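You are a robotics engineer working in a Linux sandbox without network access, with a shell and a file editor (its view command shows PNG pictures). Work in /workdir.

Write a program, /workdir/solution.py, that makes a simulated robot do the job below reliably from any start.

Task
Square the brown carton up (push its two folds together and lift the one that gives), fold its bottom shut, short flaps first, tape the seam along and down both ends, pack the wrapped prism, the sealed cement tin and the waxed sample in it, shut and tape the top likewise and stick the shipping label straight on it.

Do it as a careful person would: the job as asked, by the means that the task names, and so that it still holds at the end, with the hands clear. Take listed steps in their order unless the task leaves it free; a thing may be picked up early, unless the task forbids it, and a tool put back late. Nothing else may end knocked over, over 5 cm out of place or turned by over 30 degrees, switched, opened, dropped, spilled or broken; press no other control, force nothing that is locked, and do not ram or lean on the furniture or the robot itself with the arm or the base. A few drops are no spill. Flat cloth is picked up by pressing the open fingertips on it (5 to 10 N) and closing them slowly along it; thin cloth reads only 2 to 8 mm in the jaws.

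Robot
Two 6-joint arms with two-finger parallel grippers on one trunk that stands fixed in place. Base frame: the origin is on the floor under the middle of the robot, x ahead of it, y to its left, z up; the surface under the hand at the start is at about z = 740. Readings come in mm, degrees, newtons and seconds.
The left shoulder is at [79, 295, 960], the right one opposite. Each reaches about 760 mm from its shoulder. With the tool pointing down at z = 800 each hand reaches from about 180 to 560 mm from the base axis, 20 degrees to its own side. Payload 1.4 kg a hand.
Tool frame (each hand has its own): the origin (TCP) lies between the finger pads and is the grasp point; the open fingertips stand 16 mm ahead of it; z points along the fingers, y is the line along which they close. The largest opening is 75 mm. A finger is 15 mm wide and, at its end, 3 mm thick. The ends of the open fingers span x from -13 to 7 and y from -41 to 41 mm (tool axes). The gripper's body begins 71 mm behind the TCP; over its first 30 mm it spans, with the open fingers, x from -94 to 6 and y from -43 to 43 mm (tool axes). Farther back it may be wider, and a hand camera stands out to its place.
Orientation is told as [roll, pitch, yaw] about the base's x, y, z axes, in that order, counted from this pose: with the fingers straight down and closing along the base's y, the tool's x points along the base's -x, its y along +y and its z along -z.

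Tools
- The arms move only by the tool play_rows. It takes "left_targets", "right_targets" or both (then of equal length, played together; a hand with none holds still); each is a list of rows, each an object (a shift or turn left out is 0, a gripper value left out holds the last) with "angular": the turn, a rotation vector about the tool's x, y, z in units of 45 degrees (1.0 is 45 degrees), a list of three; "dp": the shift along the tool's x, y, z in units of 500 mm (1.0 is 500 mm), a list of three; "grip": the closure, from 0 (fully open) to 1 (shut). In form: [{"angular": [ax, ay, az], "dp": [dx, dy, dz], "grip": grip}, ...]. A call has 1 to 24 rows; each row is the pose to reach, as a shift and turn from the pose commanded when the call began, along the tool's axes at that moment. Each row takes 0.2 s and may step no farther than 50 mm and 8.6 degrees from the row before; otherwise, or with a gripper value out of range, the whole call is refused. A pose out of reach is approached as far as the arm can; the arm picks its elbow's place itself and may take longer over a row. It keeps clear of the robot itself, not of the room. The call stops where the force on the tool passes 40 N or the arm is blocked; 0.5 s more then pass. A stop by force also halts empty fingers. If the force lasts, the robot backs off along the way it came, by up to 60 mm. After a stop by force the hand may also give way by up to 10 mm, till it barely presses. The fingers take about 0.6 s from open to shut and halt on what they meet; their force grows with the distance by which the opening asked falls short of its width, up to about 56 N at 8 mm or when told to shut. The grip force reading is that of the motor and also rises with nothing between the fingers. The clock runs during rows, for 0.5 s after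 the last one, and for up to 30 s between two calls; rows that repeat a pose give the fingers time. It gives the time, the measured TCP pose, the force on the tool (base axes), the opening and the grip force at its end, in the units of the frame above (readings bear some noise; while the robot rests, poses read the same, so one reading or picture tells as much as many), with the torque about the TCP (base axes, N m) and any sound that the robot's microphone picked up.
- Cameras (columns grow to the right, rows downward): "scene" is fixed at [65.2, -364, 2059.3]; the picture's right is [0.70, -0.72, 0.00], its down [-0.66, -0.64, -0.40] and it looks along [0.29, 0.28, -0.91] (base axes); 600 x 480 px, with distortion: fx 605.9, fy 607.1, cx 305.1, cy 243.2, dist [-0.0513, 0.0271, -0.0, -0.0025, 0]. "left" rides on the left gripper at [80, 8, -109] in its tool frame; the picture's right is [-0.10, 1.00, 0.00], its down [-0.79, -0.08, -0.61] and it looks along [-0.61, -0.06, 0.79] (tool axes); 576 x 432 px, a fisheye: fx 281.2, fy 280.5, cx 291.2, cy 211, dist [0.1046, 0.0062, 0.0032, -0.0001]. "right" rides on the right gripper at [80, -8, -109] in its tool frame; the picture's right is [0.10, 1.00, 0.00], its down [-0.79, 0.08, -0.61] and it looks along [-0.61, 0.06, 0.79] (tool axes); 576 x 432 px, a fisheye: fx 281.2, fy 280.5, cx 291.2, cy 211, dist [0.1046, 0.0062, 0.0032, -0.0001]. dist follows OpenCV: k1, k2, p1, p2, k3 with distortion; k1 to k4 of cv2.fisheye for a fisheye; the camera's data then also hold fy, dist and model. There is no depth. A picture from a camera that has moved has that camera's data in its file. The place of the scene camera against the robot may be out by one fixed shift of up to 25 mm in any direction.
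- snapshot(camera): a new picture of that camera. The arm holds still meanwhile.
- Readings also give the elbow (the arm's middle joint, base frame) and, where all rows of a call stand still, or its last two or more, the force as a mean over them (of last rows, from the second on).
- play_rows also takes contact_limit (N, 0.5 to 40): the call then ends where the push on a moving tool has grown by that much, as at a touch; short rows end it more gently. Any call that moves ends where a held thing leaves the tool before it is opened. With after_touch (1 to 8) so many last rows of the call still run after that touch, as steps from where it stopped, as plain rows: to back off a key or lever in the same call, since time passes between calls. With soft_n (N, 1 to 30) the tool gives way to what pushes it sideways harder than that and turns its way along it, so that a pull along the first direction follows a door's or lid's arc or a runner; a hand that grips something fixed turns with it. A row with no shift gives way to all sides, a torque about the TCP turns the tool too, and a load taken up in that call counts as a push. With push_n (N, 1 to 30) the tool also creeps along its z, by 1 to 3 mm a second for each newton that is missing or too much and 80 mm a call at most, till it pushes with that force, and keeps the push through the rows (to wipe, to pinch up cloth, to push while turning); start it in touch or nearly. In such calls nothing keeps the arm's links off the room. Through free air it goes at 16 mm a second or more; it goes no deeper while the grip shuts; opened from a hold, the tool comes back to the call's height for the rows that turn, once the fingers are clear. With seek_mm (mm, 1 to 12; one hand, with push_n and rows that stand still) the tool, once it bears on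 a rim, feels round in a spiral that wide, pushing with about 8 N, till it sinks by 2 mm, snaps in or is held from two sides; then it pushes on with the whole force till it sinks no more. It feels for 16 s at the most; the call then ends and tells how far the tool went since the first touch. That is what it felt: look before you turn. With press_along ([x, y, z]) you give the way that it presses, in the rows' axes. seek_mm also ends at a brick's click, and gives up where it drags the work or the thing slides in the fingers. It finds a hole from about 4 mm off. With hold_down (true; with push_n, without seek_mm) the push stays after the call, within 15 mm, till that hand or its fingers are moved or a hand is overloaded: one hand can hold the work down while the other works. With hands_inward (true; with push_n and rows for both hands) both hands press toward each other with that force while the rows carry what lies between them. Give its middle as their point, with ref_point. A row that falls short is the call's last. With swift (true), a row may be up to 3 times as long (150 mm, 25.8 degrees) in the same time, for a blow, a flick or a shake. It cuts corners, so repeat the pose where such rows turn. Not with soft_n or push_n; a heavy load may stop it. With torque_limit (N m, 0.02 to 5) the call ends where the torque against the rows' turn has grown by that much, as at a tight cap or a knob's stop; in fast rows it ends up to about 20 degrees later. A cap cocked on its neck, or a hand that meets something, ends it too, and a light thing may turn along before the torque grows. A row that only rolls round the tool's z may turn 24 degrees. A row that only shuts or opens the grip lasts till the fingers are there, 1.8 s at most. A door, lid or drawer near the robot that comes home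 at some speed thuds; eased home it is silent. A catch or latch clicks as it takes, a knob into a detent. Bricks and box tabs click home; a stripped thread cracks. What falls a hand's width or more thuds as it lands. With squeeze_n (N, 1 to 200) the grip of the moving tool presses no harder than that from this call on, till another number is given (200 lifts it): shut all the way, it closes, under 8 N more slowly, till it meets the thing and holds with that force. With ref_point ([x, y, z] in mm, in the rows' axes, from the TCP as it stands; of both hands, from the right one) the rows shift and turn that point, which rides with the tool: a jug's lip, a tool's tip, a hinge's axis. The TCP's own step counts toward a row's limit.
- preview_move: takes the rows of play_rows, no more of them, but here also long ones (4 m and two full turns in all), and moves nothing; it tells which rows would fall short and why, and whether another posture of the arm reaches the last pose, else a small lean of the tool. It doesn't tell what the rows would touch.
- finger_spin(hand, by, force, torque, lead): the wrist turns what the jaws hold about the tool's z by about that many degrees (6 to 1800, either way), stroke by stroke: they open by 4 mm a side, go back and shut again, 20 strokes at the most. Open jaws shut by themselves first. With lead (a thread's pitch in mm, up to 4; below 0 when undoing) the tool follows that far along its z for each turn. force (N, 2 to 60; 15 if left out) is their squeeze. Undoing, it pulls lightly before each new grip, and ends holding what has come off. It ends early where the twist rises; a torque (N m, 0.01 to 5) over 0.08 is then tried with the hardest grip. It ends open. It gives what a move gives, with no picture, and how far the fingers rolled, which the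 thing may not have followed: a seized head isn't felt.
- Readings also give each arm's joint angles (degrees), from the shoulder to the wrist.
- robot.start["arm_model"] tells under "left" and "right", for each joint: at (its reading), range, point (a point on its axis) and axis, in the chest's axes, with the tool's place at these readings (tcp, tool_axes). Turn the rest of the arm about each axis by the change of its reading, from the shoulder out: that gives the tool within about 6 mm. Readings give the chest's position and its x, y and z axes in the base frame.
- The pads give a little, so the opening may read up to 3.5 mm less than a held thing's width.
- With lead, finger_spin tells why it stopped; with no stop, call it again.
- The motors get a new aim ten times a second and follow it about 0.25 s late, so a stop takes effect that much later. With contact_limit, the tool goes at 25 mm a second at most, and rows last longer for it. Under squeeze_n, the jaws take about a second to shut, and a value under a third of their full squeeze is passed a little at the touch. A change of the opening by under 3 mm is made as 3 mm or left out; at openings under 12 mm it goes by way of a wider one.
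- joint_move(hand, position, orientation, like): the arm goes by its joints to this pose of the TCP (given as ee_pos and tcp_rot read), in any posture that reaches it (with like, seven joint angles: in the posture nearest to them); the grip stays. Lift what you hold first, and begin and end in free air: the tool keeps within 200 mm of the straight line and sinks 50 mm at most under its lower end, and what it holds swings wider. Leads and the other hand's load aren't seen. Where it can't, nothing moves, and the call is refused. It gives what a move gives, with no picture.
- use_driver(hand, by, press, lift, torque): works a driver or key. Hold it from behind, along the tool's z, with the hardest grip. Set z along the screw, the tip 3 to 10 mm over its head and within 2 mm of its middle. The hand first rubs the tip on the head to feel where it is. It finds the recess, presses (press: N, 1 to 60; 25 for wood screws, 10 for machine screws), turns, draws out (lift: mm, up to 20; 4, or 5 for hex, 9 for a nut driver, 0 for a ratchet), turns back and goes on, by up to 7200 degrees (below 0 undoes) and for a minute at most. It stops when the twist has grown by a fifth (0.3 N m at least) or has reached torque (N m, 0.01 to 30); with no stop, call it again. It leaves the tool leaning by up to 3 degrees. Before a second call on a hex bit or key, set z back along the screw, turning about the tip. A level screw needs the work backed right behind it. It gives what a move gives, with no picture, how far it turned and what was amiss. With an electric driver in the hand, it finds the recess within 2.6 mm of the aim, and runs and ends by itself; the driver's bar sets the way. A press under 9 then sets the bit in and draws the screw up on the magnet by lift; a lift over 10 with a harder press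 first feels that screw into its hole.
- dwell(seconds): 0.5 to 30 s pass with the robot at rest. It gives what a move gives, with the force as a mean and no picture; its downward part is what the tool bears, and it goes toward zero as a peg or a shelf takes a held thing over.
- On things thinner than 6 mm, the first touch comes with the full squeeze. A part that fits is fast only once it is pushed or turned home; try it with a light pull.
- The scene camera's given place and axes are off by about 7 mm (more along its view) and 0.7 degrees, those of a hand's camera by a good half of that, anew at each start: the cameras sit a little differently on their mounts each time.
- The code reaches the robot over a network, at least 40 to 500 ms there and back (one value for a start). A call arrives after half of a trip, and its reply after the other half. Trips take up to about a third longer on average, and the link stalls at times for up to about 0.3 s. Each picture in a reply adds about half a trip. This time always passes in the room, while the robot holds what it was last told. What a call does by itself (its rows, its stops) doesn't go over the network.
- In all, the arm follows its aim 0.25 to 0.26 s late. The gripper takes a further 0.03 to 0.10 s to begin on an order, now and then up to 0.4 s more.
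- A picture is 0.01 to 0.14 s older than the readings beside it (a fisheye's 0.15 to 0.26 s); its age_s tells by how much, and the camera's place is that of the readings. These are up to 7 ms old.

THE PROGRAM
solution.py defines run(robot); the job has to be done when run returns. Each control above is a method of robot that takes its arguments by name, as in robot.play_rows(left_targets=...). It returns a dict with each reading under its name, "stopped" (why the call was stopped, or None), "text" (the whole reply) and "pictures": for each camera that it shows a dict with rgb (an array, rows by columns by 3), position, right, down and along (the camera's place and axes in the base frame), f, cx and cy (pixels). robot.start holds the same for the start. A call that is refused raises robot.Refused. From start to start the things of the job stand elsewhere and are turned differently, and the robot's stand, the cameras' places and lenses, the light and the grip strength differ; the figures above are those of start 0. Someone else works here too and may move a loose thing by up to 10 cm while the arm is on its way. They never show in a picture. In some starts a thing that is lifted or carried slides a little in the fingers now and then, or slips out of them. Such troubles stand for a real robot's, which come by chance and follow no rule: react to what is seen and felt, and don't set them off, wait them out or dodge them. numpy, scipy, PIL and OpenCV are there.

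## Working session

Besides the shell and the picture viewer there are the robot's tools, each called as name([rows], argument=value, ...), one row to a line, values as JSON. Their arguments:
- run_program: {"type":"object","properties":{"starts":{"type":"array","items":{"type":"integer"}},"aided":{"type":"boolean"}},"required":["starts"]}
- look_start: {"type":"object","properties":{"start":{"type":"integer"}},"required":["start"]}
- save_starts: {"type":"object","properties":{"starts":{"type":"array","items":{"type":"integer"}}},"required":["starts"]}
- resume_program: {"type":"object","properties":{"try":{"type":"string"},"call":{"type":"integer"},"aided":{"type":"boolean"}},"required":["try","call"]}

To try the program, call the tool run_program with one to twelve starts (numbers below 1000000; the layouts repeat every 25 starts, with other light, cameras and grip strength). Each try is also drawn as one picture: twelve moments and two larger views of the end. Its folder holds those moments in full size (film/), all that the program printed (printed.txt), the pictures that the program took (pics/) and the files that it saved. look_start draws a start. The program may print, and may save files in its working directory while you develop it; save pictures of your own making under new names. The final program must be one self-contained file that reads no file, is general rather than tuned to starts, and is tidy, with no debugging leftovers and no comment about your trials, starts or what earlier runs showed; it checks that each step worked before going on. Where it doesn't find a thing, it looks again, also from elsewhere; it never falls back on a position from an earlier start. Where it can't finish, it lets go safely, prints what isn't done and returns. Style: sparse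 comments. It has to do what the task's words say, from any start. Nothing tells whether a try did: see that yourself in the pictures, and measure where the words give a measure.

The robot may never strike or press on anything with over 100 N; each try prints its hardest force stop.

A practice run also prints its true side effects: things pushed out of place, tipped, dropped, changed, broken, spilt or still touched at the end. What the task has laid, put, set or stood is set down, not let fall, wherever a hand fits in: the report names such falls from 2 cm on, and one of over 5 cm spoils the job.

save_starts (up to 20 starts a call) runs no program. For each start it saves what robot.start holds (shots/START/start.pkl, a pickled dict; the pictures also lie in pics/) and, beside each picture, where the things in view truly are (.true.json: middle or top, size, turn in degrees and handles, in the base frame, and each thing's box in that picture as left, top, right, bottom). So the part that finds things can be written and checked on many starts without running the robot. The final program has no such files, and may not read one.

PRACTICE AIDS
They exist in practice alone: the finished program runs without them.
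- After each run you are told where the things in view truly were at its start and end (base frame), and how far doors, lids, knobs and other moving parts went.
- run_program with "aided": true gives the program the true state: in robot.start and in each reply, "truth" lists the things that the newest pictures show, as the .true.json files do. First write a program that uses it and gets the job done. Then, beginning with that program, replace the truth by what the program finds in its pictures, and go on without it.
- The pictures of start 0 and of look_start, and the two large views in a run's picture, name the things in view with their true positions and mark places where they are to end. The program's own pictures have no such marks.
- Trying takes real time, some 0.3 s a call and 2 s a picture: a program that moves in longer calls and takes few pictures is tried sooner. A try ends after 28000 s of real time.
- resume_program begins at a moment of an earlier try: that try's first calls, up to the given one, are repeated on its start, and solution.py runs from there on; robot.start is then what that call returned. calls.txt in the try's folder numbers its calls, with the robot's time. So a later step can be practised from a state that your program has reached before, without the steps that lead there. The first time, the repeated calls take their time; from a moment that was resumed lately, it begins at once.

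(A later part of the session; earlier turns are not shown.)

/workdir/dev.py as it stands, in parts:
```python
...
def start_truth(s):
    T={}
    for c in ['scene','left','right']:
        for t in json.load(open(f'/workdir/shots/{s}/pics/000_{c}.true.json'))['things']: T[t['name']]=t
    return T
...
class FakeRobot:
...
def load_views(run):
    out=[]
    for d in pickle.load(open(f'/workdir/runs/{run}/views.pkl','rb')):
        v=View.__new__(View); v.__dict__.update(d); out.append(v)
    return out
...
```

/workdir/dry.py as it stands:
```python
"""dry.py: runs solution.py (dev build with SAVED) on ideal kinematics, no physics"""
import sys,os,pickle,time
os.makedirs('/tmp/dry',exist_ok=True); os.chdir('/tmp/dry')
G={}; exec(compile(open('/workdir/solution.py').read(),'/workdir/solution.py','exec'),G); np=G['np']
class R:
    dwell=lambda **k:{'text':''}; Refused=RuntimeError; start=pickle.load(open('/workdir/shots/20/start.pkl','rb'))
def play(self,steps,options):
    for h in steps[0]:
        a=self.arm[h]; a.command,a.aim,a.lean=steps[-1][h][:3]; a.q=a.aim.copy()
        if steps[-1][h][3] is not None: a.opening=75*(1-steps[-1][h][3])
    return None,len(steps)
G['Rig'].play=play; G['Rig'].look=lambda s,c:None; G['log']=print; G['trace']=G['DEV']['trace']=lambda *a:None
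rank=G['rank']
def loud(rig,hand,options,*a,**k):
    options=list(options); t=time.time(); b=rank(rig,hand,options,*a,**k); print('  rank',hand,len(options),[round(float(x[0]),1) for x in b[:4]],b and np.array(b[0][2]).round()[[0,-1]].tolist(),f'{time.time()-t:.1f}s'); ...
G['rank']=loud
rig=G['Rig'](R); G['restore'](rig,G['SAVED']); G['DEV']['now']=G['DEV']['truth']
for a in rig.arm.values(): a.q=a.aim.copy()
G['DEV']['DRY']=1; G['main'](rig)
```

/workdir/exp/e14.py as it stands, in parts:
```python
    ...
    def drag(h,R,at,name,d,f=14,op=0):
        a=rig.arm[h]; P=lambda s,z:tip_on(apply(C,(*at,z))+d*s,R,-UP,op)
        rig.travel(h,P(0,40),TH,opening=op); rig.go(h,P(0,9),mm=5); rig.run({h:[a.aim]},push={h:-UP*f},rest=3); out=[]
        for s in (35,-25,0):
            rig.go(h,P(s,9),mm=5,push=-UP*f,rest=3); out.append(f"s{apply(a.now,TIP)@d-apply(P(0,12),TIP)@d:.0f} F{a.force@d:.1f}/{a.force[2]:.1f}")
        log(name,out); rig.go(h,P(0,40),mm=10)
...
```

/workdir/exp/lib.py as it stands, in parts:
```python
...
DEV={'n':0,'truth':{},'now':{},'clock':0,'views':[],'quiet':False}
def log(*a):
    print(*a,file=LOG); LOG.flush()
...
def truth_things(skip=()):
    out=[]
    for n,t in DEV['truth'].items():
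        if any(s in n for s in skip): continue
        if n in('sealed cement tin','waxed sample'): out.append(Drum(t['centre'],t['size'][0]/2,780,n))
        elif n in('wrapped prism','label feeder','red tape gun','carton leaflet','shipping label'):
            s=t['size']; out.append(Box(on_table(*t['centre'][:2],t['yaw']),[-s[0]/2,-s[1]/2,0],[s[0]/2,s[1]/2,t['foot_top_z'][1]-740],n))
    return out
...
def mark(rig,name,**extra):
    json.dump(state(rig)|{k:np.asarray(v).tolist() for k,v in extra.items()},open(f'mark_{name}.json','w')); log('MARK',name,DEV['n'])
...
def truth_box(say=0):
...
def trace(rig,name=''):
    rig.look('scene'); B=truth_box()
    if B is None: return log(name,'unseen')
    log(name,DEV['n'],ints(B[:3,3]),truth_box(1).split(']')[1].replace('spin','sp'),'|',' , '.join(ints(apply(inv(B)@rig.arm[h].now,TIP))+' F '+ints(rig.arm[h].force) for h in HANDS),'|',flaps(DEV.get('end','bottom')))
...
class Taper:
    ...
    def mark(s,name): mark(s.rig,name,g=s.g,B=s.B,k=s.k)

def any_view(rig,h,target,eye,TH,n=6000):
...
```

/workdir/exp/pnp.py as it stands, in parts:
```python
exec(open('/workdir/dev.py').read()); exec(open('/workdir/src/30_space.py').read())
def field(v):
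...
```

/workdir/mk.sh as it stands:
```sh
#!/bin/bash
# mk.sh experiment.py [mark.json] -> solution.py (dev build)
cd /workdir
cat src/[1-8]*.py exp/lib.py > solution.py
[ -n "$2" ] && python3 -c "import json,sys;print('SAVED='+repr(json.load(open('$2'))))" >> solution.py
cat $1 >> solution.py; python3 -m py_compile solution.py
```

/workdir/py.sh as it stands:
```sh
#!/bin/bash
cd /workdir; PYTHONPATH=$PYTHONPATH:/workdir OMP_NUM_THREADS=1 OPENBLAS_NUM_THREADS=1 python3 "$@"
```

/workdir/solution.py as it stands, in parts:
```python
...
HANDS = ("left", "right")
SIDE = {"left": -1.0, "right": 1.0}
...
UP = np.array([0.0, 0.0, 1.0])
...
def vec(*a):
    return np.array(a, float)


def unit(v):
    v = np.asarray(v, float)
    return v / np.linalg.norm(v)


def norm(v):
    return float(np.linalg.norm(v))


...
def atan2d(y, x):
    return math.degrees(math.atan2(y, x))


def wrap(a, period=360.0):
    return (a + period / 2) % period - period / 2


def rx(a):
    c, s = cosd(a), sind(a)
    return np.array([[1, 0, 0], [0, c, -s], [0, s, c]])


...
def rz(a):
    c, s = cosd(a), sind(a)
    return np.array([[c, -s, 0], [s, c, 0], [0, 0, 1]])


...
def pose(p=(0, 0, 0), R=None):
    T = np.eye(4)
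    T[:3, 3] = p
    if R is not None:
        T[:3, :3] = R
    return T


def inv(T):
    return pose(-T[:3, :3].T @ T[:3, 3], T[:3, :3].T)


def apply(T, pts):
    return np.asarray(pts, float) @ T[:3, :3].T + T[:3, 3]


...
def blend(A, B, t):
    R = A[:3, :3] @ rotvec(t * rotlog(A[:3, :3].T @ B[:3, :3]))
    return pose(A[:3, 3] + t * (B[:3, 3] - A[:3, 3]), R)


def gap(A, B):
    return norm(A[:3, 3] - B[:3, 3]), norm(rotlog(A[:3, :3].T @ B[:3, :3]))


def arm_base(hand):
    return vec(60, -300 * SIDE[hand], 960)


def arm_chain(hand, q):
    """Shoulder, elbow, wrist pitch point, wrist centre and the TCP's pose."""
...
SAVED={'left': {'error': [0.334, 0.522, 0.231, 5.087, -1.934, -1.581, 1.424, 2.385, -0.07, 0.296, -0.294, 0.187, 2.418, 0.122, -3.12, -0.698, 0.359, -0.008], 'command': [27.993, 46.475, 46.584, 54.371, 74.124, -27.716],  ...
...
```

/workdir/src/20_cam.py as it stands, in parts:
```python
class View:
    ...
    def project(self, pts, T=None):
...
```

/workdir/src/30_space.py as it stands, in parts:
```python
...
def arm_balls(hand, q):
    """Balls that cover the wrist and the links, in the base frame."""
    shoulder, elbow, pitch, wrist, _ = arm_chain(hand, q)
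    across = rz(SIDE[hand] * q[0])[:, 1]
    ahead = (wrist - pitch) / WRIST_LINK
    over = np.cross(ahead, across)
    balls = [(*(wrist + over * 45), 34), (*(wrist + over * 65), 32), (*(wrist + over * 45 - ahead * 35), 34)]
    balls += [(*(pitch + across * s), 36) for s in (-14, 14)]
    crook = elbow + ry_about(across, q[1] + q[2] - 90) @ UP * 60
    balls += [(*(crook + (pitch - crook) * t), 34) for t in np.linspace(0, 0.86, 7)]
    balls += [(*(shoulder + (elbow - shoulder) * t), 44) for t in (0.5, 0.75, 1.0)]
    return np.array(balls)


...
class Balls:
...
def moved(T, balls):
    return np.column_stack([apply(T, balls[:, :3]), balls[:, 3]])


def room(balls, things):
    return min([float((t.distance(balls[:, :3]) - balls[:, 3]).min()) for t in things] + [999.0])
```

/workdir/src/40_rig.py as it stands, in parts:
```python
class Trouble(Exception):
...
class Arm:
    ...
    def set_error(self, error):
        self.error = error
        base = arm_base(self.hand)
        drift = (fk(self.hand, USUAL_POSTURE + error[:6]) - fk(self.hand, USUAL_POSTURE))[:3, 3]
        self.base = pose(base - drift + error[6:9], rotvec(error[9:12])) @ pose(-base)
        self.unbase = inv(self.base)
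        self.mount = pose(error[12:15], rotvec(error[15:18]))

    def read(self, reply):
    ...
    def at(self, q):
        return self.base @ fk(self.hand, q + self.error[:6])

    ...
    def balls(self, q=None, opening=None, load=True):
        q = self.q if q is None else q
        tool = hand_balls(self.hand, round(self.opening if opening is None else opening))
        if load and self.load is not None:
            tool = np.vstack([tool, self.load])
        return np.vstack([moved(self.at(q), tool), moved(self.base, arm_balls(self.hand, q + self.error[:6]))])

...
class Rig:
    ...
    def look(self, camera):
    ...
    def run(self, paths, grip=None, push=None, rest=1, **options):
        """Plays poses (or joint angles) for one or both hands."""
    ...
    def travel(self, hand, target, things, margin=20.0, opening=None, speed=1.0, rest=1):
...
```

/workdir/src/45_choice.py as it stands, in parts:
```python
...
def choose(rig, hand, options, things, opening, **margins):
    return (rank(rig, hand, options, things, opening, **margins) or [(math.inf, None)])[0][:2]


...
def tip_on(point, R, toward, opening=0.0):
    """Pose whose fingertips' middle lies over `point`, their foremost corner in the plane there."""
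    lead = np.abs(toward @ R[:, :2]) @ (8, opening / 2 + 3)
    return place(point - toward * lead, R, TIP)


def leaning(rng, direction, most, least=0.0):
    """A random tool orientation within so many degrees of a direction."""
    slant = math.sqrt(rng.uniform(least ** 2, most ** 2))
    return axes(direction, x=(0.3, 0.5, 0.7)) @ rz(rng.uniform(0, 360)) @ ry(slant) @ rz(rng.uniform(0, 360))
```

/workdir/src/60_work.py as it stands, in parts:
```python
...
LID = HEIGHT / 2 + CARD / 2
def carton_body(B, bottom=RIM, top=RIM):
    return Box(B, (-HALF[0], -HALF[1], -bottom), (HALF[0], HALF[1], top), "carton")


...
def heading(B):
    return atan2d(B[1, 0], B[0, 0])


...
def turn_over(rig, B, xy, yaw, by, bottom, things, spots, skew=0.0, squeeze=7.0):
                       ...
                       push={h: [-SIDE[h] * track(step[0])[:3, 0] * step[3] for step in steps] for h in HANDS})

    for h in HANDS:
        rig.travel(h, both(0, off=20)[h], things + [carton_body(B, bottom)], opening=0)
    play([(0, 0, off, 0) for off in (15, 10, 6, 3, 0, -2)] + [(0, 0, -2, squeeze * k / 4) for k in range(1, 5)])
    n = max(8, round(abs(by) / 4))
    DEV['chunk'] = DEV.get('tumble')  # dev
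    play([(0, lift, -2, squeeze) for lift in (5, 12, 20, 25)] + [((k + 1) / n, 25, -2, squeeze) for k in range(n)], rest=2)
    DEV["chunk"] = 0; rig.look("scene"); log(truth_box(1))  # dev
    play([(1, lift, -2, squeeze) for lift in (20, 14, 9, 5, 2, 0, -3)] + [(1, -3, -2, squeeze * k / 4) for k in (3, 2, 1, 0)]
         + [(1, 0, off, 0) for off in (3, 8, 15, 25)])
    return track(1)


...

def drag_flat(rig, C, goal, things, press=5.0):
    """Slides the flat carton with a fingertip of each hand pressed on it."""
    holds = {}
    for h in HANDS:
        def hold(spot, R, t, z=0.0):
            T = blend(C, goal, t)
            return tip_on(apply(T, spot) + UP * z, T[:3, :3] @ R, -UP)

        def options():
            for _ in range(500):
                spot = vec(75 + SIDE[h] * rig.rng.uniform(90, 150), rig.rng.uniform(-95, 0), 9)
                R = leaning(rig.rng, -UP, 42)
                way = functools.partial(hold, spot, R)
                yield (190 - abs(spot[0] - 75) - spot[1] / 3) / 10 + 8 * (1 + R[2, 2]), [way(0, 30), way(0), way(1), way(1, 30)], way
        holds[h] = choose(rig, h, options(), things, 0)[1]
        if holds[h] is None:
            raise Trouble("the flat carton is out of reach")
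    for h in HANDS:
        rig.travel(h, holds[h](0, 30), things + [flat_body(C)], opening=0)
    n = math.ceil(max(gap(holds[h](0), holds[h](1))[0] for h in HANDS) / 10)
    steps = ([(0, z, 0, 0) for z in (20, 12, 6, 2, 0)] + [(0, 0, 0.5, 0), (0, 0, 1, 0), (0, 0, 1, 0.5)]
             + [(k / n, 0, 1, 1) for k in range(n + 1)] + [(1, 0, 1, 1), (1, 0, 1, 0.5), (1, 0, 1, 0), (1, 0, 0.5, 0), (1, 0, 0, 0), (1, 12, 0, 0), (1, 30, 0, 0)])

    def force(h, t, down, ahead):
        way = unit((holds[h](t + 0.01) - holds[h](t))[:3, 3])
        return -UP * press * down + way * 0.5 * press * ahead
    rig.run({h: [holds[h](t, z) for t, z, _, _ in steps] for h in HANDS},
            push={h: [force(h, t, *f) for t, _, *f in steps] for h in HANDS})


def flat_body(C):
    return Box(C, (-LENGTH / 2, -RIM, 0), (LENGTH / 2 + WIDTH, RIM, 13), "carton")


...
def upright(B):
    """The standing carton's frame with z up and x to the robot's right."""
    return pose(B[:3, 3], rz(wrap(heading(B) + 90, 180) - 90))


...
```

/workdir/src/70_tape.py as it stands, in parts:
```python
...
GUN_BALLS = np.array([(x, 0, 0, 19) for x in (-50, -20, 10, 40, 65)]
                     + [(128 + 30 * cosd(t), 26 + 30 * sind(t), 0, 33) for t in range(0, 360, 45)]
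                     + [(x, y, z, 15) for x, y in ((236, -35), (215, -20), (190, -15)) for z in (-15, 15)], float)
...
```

View /workdir/v/a.png

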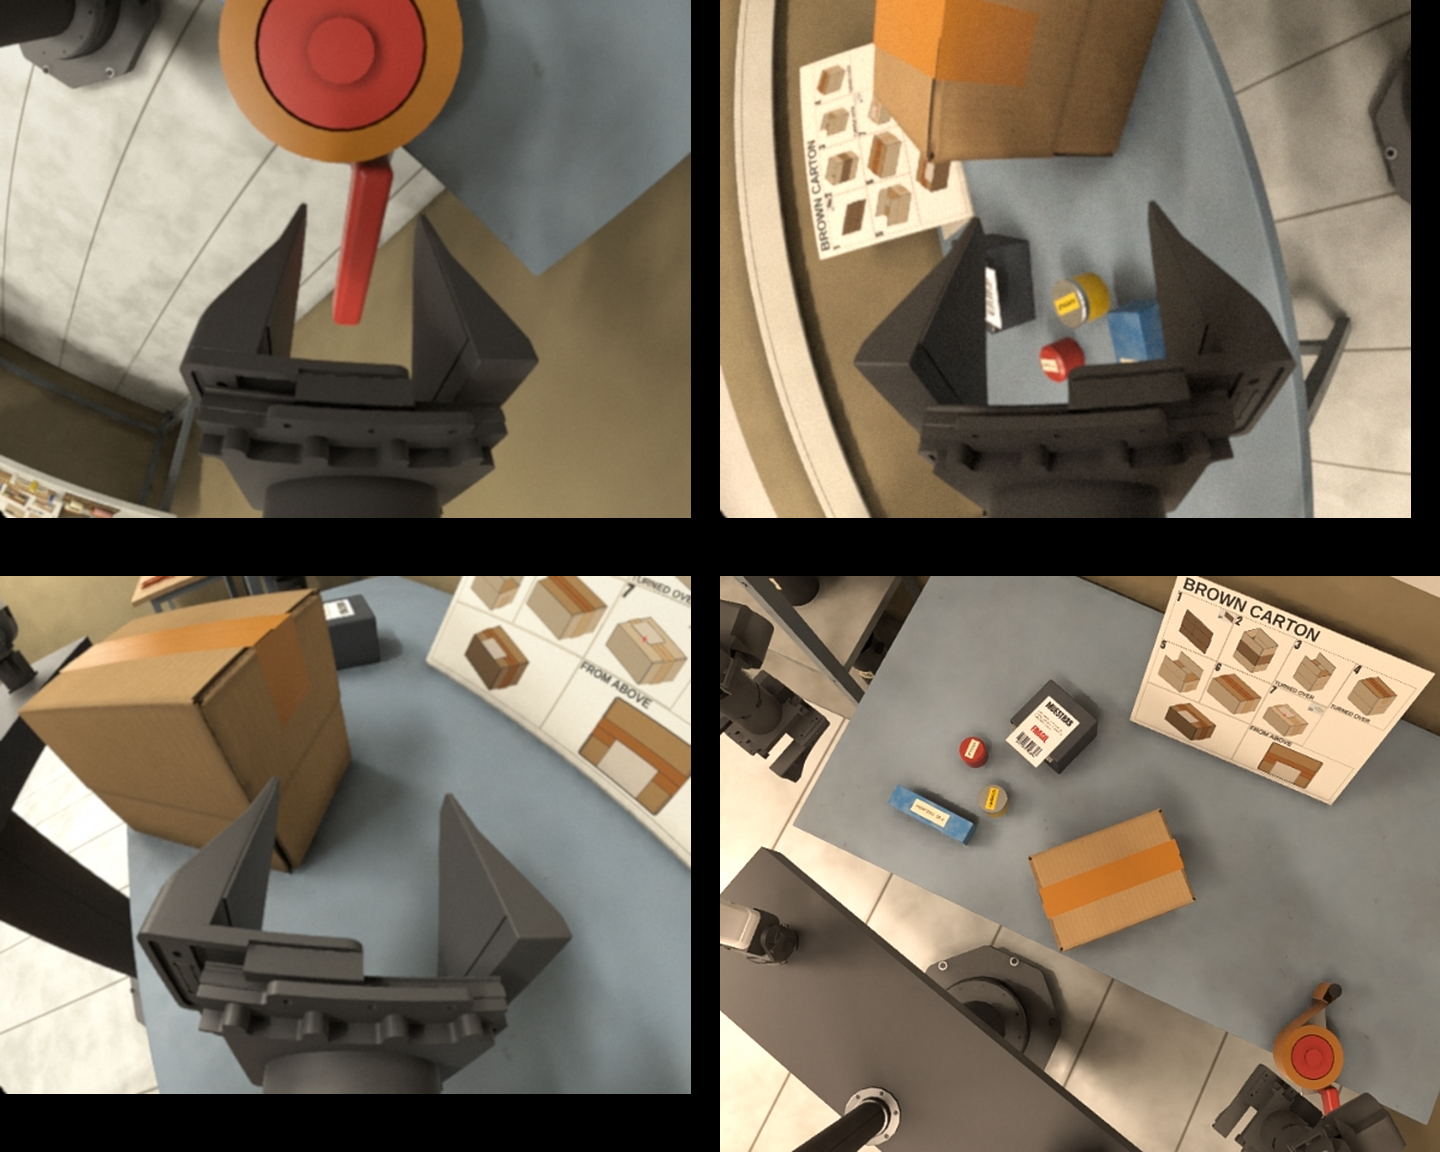

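```bash
cd /workdir; cat dev.py; cat > exp/k3.py <<'E'
from dev import *
import json
S=json.load(open('runs/087_start20/mark_held.json'))
rig=Rig(FakeRobot(20))
for h,a in rig.arm.items():
    a.set_error(np.array(S[h]['error'])); a.q=a.aim=np.array(S[h]['aim']); print(h,a.q,a.error[:9],a.base[:3,3],[x.round() for x in arm_chain(h,a.q)[:4]])
g=np.array(S['g']); r=rig.arm['right']; l=rig.arm['left']
gun=moved(r.at(r.q)@inv(g),GUN_BALLS); L=moved(l.base,arm_balls('left',l.q+l.error[:6]))
D=np.linalg.norm(gun[:,None,:3]-L[None,:,:3],axis=-1)-gun[:,None,3]-L[None,:,3]
i,j=np.unravel_index(D.argmin(),D.shape); print(D.min(),gun[i],L[j],i,j); print(D.min(0).round())
print(room(r.balls(r.q,22),[Balls(L)]))
E
./py.sh exp/k3.py; python3 - <<'E'
from PIL import Image
import glob
f=sorted(glob.glob('/workdir/runs/087_start20/pics/*scene*'))
im=Image.open(f[-3]).crop((0,150,420,420)).resize((1260,810),Image.LANCZOS); im.save('/workdir/v/a.png')
E
```

```text
import pickle,json,glob,os,sys,time
DEV={}
def log(*a): print(*a)
def dev_reply(*a): pass
dev_view=dev_reach=dev_moved=dev_reply
for _f in sorted(glob.glob('/workdir/src/[1-8]*.py')): exec(compile(open(_f).read(),_f,'exec'))
from PIL import Image
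np.set_printoptions(precision=1,suppress=True,linewidth=200)
def load_view(png):
    d=json.load(open(png[:-4]+'.json')); d['rgb']=np.array(Image.open(png).convert('RGB')); return View(d)
def start_truth(s):
    T={}
    for c in ['scene','left','right']:
        for t in json.load(open(f'/workdir/shots/{s}/pics/000_{c}.true.json'))['things']: T[t['name']]=t
    return T
def tile(ims,cols,out):
    h=max(i.shape[0] for i in ims); w=max(i.shape[1] for i in ims)
    M=np.zeros((h*((len(ims)+cols-1)//cols),w*cols,3),np.uint8)
    for k,i in enumerate(ims): M[(k//cols)*h:(k//cols)*h+i.shape[0],(k%cols)*w:(k%cols)*w+i.shape[1]]=i
    Image.fromarray(M).save(out)
class FakeRobot:
    Refused=RuntimeError
    def __init__(s,n): s.start=pickle.load(open(f'/workdir/shots/{n}/start.pkl','rb'))
def load_views(run):
    out=[]
    for d in pickle.load(open(f'/workdir/runs/{run}/views.pkl','rb')):
        v=View.__new__(View); v.__dict__.update(d); out.append(v)
    return out
def gaze(v,target,width,size=420,up=(0,0,1),marks=()):
    """undistorted look at target, `width` mm wide"""
    o=v.T[:3,3]; a=unit(np.asarray(target,float)-o); r=unit(np.cross(a,up)); d=np.cross(a,r)
    s=(np.arange(size)/size-.5)*width; P=np.asarray(target,float)+s[None,:,None]*r+s[:,None,None]*d
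    im=cv2.remap(v.rgb,v.project(P).astype(np.float32),None,cv2.INTER_CUBIC)
    for m in marks:
        w=m-o; w=w*((np.asarray(target)-o)@a)/(w@a); cv2.circle(im,(int((w@r/width+.5)*size),int((w@d/width+.5)*size)),1,(0,255,0),-1)
    return im
def bright(im,g=0.7): return (255*(im/255.)**g).astype(np.uint8)
def last_run(): return sorted(os.listdir('/workdir/runs'),key=lambda r:int(r.split('_')[0]))[-1]
left [ 37.1  43.9  55.6  44.4  79.5 -19. ] [ 0.3  0.5  0.2  5.1 -1.9 -1.6  1.4  2.4 -0.1] [30.1 11.2 -3.8] [array([ 76., 288., 960.]), array([ 222.,  178., 1150.]), array([ 422.,   26., 1169.]), array([ 457.,   -1., 1109.])]
right [ 56.8 -12.9 143.4 -40.2  88.  -47. ] [-0.7  0.5  0.3 -1.1 -0.8 -1.  -1.3  0.4  1.2] [-3.6  1.3  5.3] [array([  71., -283.,  960.]), array([  39., -333., 1217.]), array([ 162., -144., 1104.]), array([ 203.,  -82., 1104.])]
38.69122102661895 [ 390.   -10.8 1070.5   33. ] [ 437.9   17.8 1162.6   36. ] 7 3
[ 61.  80.  64.  39.  55.  61.  46.  44.  52.  63.  54.  47. 137.  82.  41.]
66.72283348546486
```

View /workdir/v/a.png

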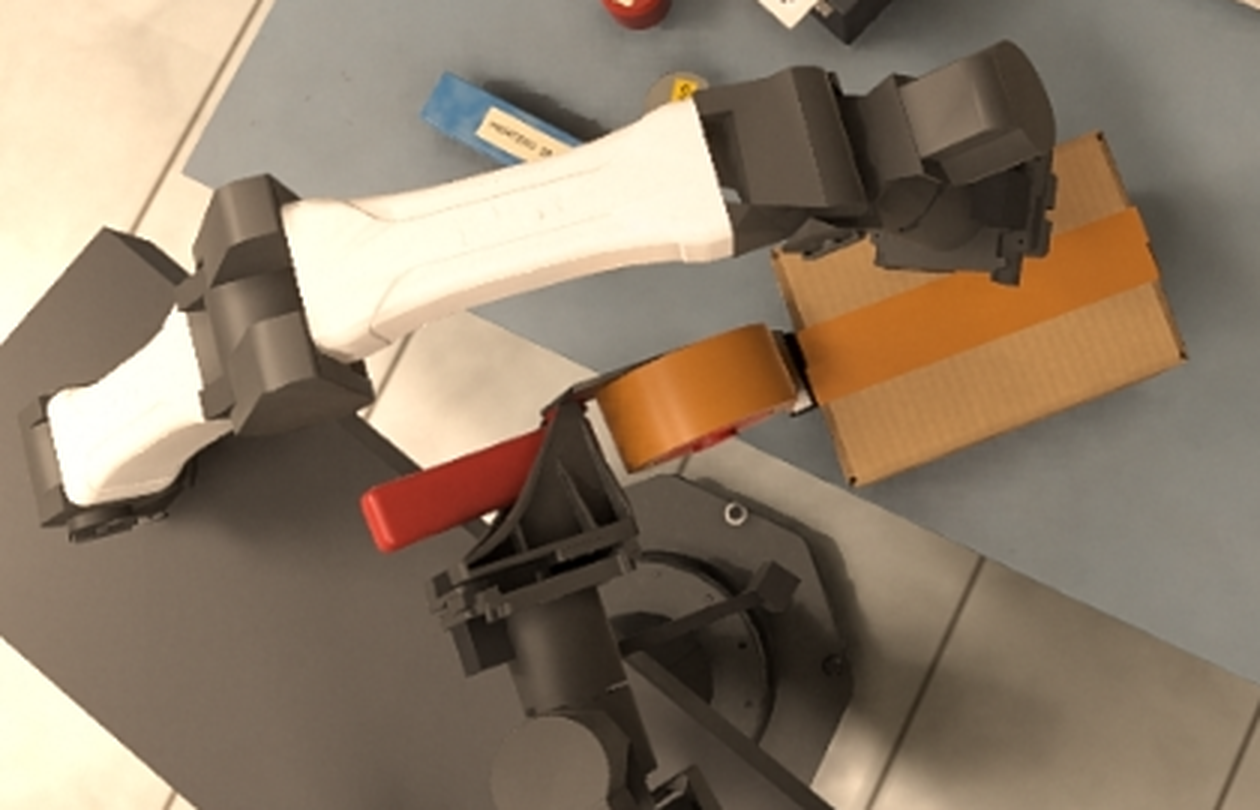

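```bash
cd /workdir && cat >> exp/k3.py <<'E'
V=[v for v in load_views('087_start20') if v.n==158][0]
im=cv2.resize(V.rgb,None,fx=3,fy=3,interpolation=cv2.INTER_CUBIC)
l.q=V.joints['left']; r.q=V.joints['right']
gun=moved(r.at(r.q)@inv(g),GUN_BALLS); L=moved(l.base,arm_balls('left',l.q+l.error[:6]))
D=np.linalg.norm(gun[:,None,:3]-L[None,:,:3],axis=-1)-gun[:,None,3]-L[None,:,3]; print(D.min(0).round(),D.min(1).round(),room(r.balls(r.q,22),[Balls(L)]))
print(V.truth.get('red tape gun'),gun[:5])
for B,c in((gun,(0,255,0)),(L,(0,0,255))):
    for b in B:
        p=V.project(b[:3]); d=(b[:3]-V.T[:3,3])@V.T[:3,2]; cv2.circle(im,tuple(int(x*3+1) for x in p),int(b[3]*V.f[0]/d*3),c,1)
Image.fromarray(im[450:1260,:1260]).save('v/a.png')
E
./py.sh exp/k3.py | tail -12
```

```text
left [ 37.1  43.9  55.6  44.4  79.5 -19. ] [ 0.3  0.5  0.2  5.1 -1.9 -1.6  1.4  2.4 -0.1] [30.1 11.2 -3.8] [array([ 76., 288., 960.]), array([ 222.,  178., 1150.]), array([ 422.,   26., 1169.]), array([ 457.,   -1., 1109.])]
right [ 56.8 -12.9 143.4 -40.2  88.  -47. ] [-0.7  0.5  0.3 -1.1 -0.8 -1.  -1.3  0.4  1.2] [-3.6  1.3  5.3] [array([  71., -283.,  960.]), array([  39., -333., 1217.]), array([ 162., -144., 1104.]), array([ 203.,  -82., 1104.])]
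38.69122102661895 [ 390.   -10.8 1070.5   33. ] [ 437.9   17.8 1162.6   36. ] 7 3
[ 61.  80.  64.  39.  55.  61.  46.  44.  52.  63.  54.  47. 137.  82.  41.]
66.72283348546486
[ 67.  87.  69.  40.  57.  62.  50.  50.  58.  67.  53.  48. 138.  84.  44.] [ 44.  55.  62.  72.  80.  76.  55.  40.  43.  61.  79.  93.  91. 164. 172. 145. 154. 137. 146.] 67.6903963738695
{'name': 'red tape gun', 'centre': [333.0, 22.0, 1065.0], 'size': [307.0, 125.0, 58.0], 'yaw': -25.0, 'tilt': 92, 'foot_top_z': [913.0, 1217.0], 'handles': [[262.0, 57.0, 1117.0]]} [[ 237.8   77.1 1152.    19. ]
 [ 256.9   66.8 1131.3   19. ]
 [ 276.1   56.5 1110.7   19. ]
 [ 295.2   46.3 1090.    19. ]
 [ 311.2   37.7 1072.7   19. ]]
```

View /workdir/v/a.png

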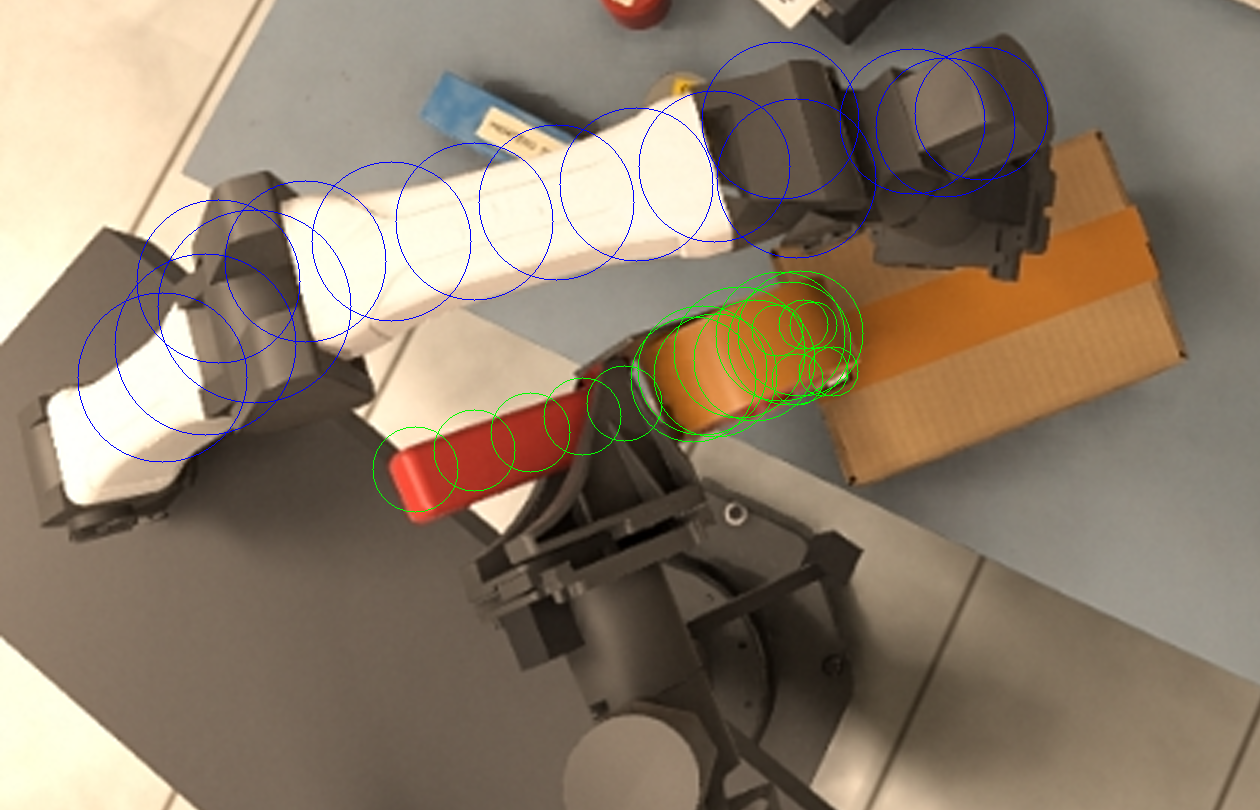

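```bash
cd /workdir && python3 - <<'E'
p='src/30_space.py'; s=open(p).read()
s=s.replace('''    balls += [(*(shoulder + (elbow - shoulder) * t), 44) for t in (0.5, 0.75, 1.0)]''','''    balls += [(*(elbow + (pitch - elbow) * t), 64 - 22 * t) for t in (0, 0.25, 0.5, 0.75)]
    balls += [(*(shoulder + (elbow - shoulder) * t), 46) for t in (0.5, 0.75)]''')
open(p,'w').write(s)
p='src/40_rig.py'; s=open(p).read()
s=s.replace('''        return np.vstack([moved(self.at(q), tool), moved(self.base, arm_balls(self.hand, q + self.error[:6]))])''','''        links = arm_balls(self.hand, q + self.error[:6])
        outward = np.minimum(np.linalg.norm(links[:, :2] - arm_base(self.hand)[:2], axis=1, keepdims=True) / 400, 1)
        return np.vstack([moved(self.at(q), tool), links + (moved(self.base, links) - links) * outward])''')
open(p,'w').write(s)
E
cat exp/map.py; ./py.sh exp/map.py
```

```text
exec(open('/workdir/dev.py').read())
ims=[]; S=4.6
for s in range(25):
    v=load_view(f'shots/{s}/pics/000_scene.png'); T=start_truth(s)
    X,Y=np.meshgrid(np.arange(950,50,-S),np.arange(600,-800,-S),indexing='ij')
    px=v.project(np.stack([X,Y,0*X+740],-1)); im=v.sample(px).copy()
    P=lambda p:(int((600-p[1])/S),int((950-p[0])/S))
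    for n in('label feeder','carton leaflet','red tape gun','wrapped prism','sealed cement tin','waxed sample','brown carton'):
        if n not in T: continue
        t=T[n]; a,b=t['size'][0]/2,t['size'][1]/2; c=[(-a,-b,0),(a,-b,0),(a,b,0),(-a,b,0)] if n!='brown carton' else [(-110,-126,0),(260,-126,0),(260,126,0),(-110,126,0)]
        cv2.polylines(im,[np.array([P(p) for p in apply(on_table(*t['centre'][:2],t['yaw']),c)])],True,(0,255,0),1)
    for y in(300,-300): cv2.circle(im,P((60,y)),3,(255,0,255),-1)
    cv2.drawMarker(im,P((450,0)),(255,255,0),0,8); cv2.putText(im,str(s),(2,14),0,.5,(255,255,255))
    ims.append(im)
tile(ims,5,'v/a.png')
```

View /workdir/v/a.png

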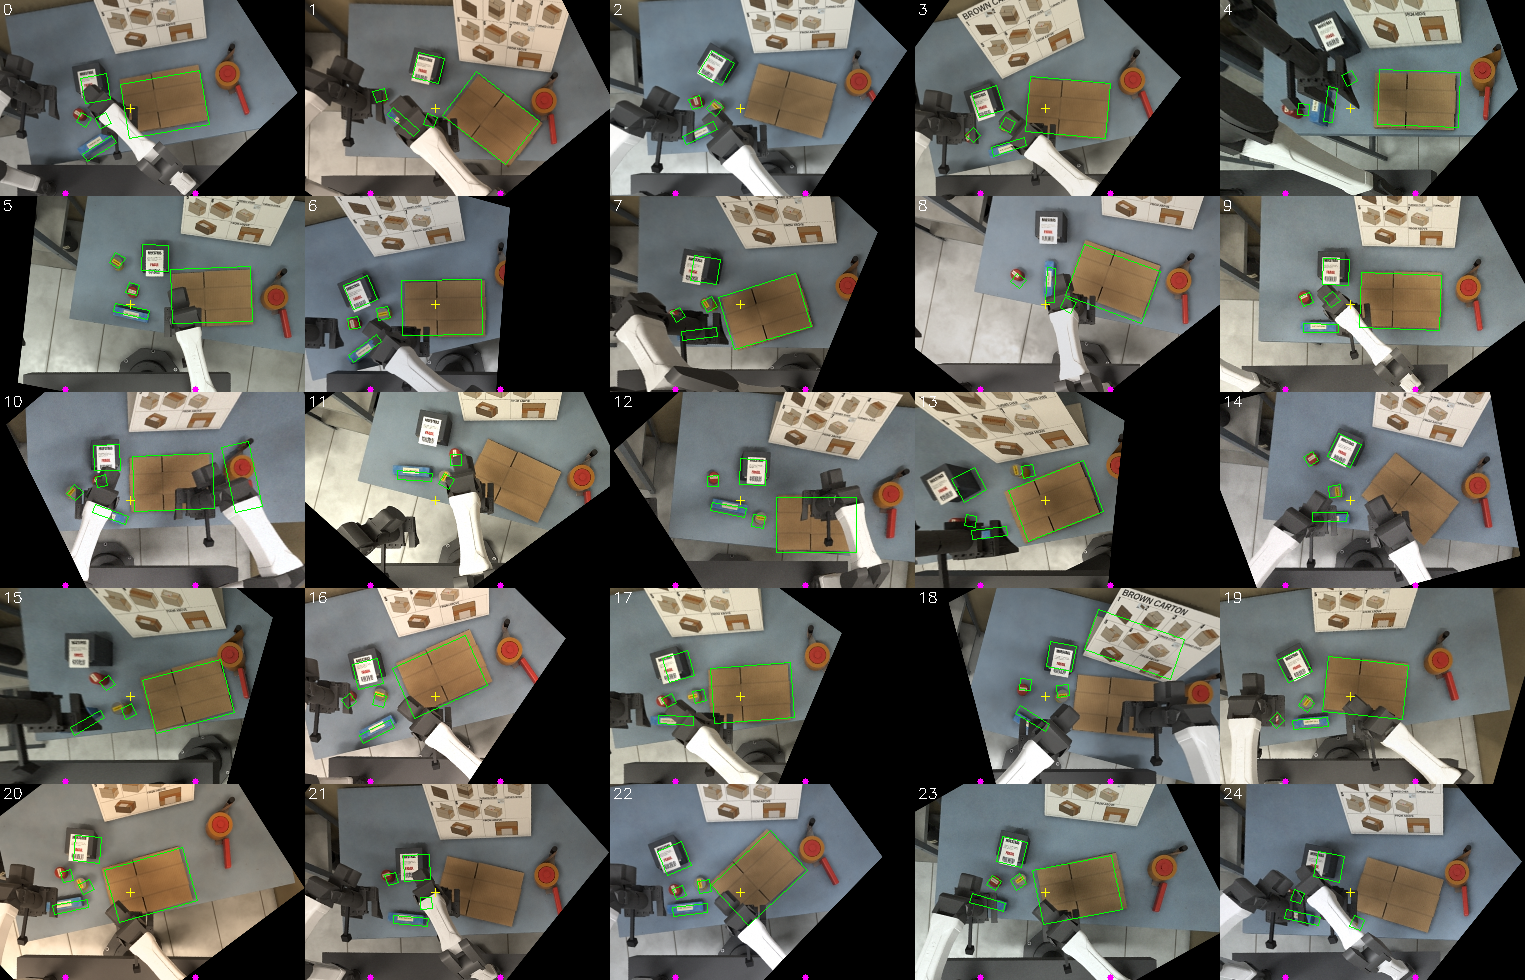

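```bash
cd /workdir && cat > exp/k4.py <<'E'
from dev import *
for s in range(25):
    T=start_truth(s); o=f'{s:2d}'
    for n in('wrapped prism','sealed cement tin','waxed sample','shipping label'):
        if n not in T: o+=' | none'; continue
        c=np.array(T[n]['centre'])[:2]; d=c-(60,300); o+=f" | {c[0]:.0f} {c[1]:4.0f} r{norm(d):.0f}"
        if n[0:2] in('wr','sh'): o+=f" rel{wrap(T[n]['yaw']-atan2d(d[1],d[0]),180):4.0f}"
    l=T.get('carton leaflet'); print(o, '| leaf', l and (l['centre'][:2],l['yaw']))
E
./py.sh exp/k4.py
```

```text
 0 | 268  143 r261 rel -20 | 394  126 r377 | 397  215 r348 | 517  155 r479 rel -62 | leaf None
 1 | 388  146 r362 rel  74 | 510  254 r452 | 395   23 r435 | 610   38 r609 rel -79 | leaf None
 2 | 339  186 r301 rel -42 | 452  117 r433 | 478  206 r428 | 616  123 r583 rel  77 | leaf None
 3 | 276  168 r253 rel -41 | 375  173 r340 | 329  332 r271 | 459  256 r401 rel -66 | leaf None
 4 | 468   92 r458 rel  19 | 591    3 r608 | 447  215 r396 | 725   -6 r732 rel -41 | leaf None
 5 | 420   -4 r471 rel -63 | 653   60 r640 | 522  -10 r556 | 639 -114 r712 rel -55 | leaf None
 6 | 249  324 r191 rel -61 | 411  239 r356 | 366  375 r315 | 483  333 r424 rel -71 | leaf None
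 7 | 316  188 r279 rel -59 | 451  141 r422 | 404  287 r344 | 584  165 r541 rel -86 | leaf None
 8 | 539  -24 r578 rel  31 | 448 -105 r561 | 560  124 r530 | 740  -37 r759 rel -66 | leaf None
 9 | 342  135 r327 rel -61 | 474   85 r466 | 475  201 r427 | 575   66 r566 rel -68 | leaf None
10 | 386   93 r386 rel -78 | 487  254 r429 | 539  133 r507 | 622  105 r595 rel -69 | leaf None
11 | 563   95 r543 rel -72 | 538  -50 r592 | 637  -95 r699 | 718   -1 r724 rel -77 | leaf None
12 | 409   55 r426 rel -66 | 355  -84 r484 | 539  126 r510 | 555  -56 r610 rel -57 | leaf None
13 | 301  258 r245 rel -73 | 585   80 r569 | 357  344 r300 | 500  337 r442 rel -66 | leaf None
14 | 375   96 r375 rel -58 | 493   70 r490 | 643  181 r595 | 659   38 r654 rel  89 | leaf None
15 | 331  197 r290 rel -39 | 382    8 r435 | 512  106 r492 | 601  127 r568 rel -72 | leaf None
16 | 291  268 r233 rel -55 | 433  257 r375 | 429  397 r382 | 530  303 r470 rel -76 | leaf None
17 | 342  297 r282 rel  89 | 452  189 r407 | 432  328 r373 | 562  278 r502 rel -71 | leaf None
18 | 349   59 r376 rel -82 | 477  -81 r565 | 506   91 r493 | 611  -69 r663 rel -67 | leaf ([690.0, -410.0], -109.0)
19 | 327  183 r292 rel -61 | 416  201 r370 | 340  338 r283 | 569  245 r512 rel -57 | leaf None
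20 | 385  274 r326 rel -74 | 476  202 r427 | 526  292 r466 | 624  200 r573 rel -85 | leaf None
21 | 320  113 r320 rel -59 | 401   42 r428 | 513  201 r464 | 539   83 r526 rel -63 | leaf None
22 | 371  231 r319 rel -71 | 479  165 r440 | 452  280 r393 | 584  293 r524 rel -67 | leaf None
23 | 404  266 r346 rel  80 | 500  125 r474 | 495  237 r440 | 612  159 r570 rel -89 | leaf None
24 | 335  222 r286 rel -87 | 310  -31 r415 | 431  244 r375 | 544  104 r522 rel -80 | leaf None
```

```bash
cd /workdir && python3 - <<'E'
p='src/60_work.py'; s=open(p).read()
a=s.index('def drag_flat'); b=s.index('def flat_body')
s=s[:a]+'''def drag(rig, C, goal, spots, body, things, press=5.0):
    """Slides the carton with a fingertip of each hand pressed on it, each somewhere in its own patch."""
    holds = {}
    for h in HANDS:
        def hold(spot, R, spin, t, z=0.0):
            T = blend(C, goal, t)
            return tip_on(apply(T, spot) + UP * z, rz(spin * t) @ R, -UP)

        def options():
            best, worst = map(np.array, spots[h])
            for _ in range(500):
                spot, R = best + (worst - best) * rig.rng.random(3), leaning(rig.rng, -UP, 42)
                way = functools.partial(hold, spot, R, wrap(heading(goal) - heading(C)))
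                yield norm(spot - best) / 15 + 8 * (1 + R[2, 2]), [way(0, 30), way(0), way(0.5), way(1), way(1, 30)], way
        holds[h] = choose(rig, h, options(), things, 0)[1]
        if holds[h] is None:
            raise Trouble("the carton is out of reach")
    for h in HANDS:
        rig.travel(h, holds[h](0, 30), things + [body], opening=0)
    n = math.ceil(max(gap(holds[h](0), holds[h](1))[0] for h in HANDS) / 10)
    steps = ([(0, z, 0, 0) for z in (20, 12, 6, 2, 0)] + [(0, 0, 0.5, 0), (0, 0, 1, 0), (0, 0, 1, 0.5)]
             + [(k / n, 0, 1, 1) for k in range(n + 1)] + [(1, 0, 1, 1), (1, 0, 1, 0.5), (1, 0, 1, 0), (1, 0, 0.5, 0), (1, 0, 0, 0), (1, 12, 0, 0), (1, 30, 0, 0)])

    def force(h, t, down, ahead):
        way = unit((holds[h](t + 0.01) - holds[h](t))[:3, 3])
        return -UP * press * down + way * 0.5 * press * ahead
    rig.run({h: [holds[h](t, z) for t, z, _, _ in steps] for h in HANDS},
            push={h: [force(h, t, *f) for t, _, *f in steps] for h in HANDS})


'''+s[b:]
s=s.replace('''    DEV["chunk"] = 0; rig.look("scene"); log(truth_box(1))  # dev''','''    DEV["chunk"] = 0; trace(rig, "spun")  # dev''')
open(p,'w').write(s)
E
cat > exp/e32.py <<'E'
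def main(rig):
    DEV['quiet']=True; dry='DRY' in DEV; rig.look('scene'); B=np.array(SAVED['B']) if dry else upright(truth_box()); TH=truth_things()
    L=DEV['truth']['carton leaflet']; log(L)
    if not dry:
        t=vec(*L['centre']); q=any_view(rig,'right',t,t+vec(-190,0,170),TH+[carton_body(B)],1500); rig.travel('right',q,TH+[carton_body(B)]); rig.look('right')
    goal=pose(B[:3,3],rz(-88))
    drag(rig,B,goal,{h:((SIDE[h]*95,0,LID),(SIDE[h]*75,-55,LID)) for h in HANDS},carton_body(B,top=LID),TH)
    trace(rig,'turned'); mark(rig,'turned'); B=goal if dry else upright(truth_box()); B=B@pose(R=rx(180)); DEV['tumble']=12
    turn_over(rig,B,vec(440,-40),-90,180,LID,TH,[(0,0,25),(5,0,40)])
    trace(rig,'up'); mark(rig,'up')
E
./mk.sh exp/e32.py runs/088_start20/mark_down.json && ./py.sh dry.py 2>&1 | tail -30
```

```text
{'name': 'carton leaflet', 'centre': [912.0, -75.0, 873.0], 'size': [420.0, 193.0, 265.0], 'yaw': -75.0, 'tilt': 0, 'foot_top_z': [740.0, 1005.0]}
  rank left 500 [1.2] [[56.0, 35.0, 64.0, 61.0, 111.0, -26.0], [38.0, 22.0, 85.0, 44.0, 83.0, -96.0]] 0.0s
  rank right 500 [2.1] [[17.0, 32.0, 73.0, 46.0, 69.0, -67.0], [27.0, 15.0, 96.0, 36.0, 107.0, -12.0]] 0.0s
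MARK turned 176
  rank left 600 [] [] 0.1s
  rank right 600 [19.8] [[-8.0, 55.0, 95.0, 15.0, 14.0, 48.0], [-2.0, 40.0, 142.0, -53.0, 20.0, -106.0]] 0.0s
hold 0 25 [inf, np.float64(19.8)]
  rank left 600 [] [] 0.0s
  rank right 600 [42.0] [[-8.0, 58.0, 89.0, 24.0, 14.0, 30.0], [-3.0, 45.0, 143.0, -68.0, 17.0, -109.0]] 0.1s
hold 0 40 [inf, np.float64(42.0)]
Traceback (most recent call last):
  File "/workdir/dry.py", line 19, in <module>
    G['DEV']['DRY']=1; G['main'](rig)
                       ~~~~~~~~~^^^^^
  File "/workdir/solution.py", line 1597, in main
    turn_over(rig,B,vec(440,-40),-90,180,LID,TH,[(0,0,25),(5,0,40)])
    ~~~~~~~~~^^^^^^^^^^^^^^^^^^^^^^^^^^^^^^^^^^^^^^^^^^^^^^^^^^^^^^^
  File "/workdir/solution.py", line 1013, in turn_over
    raise Trouble("no hold for turning the carton")
Trouble: no hold for turning the carton
```

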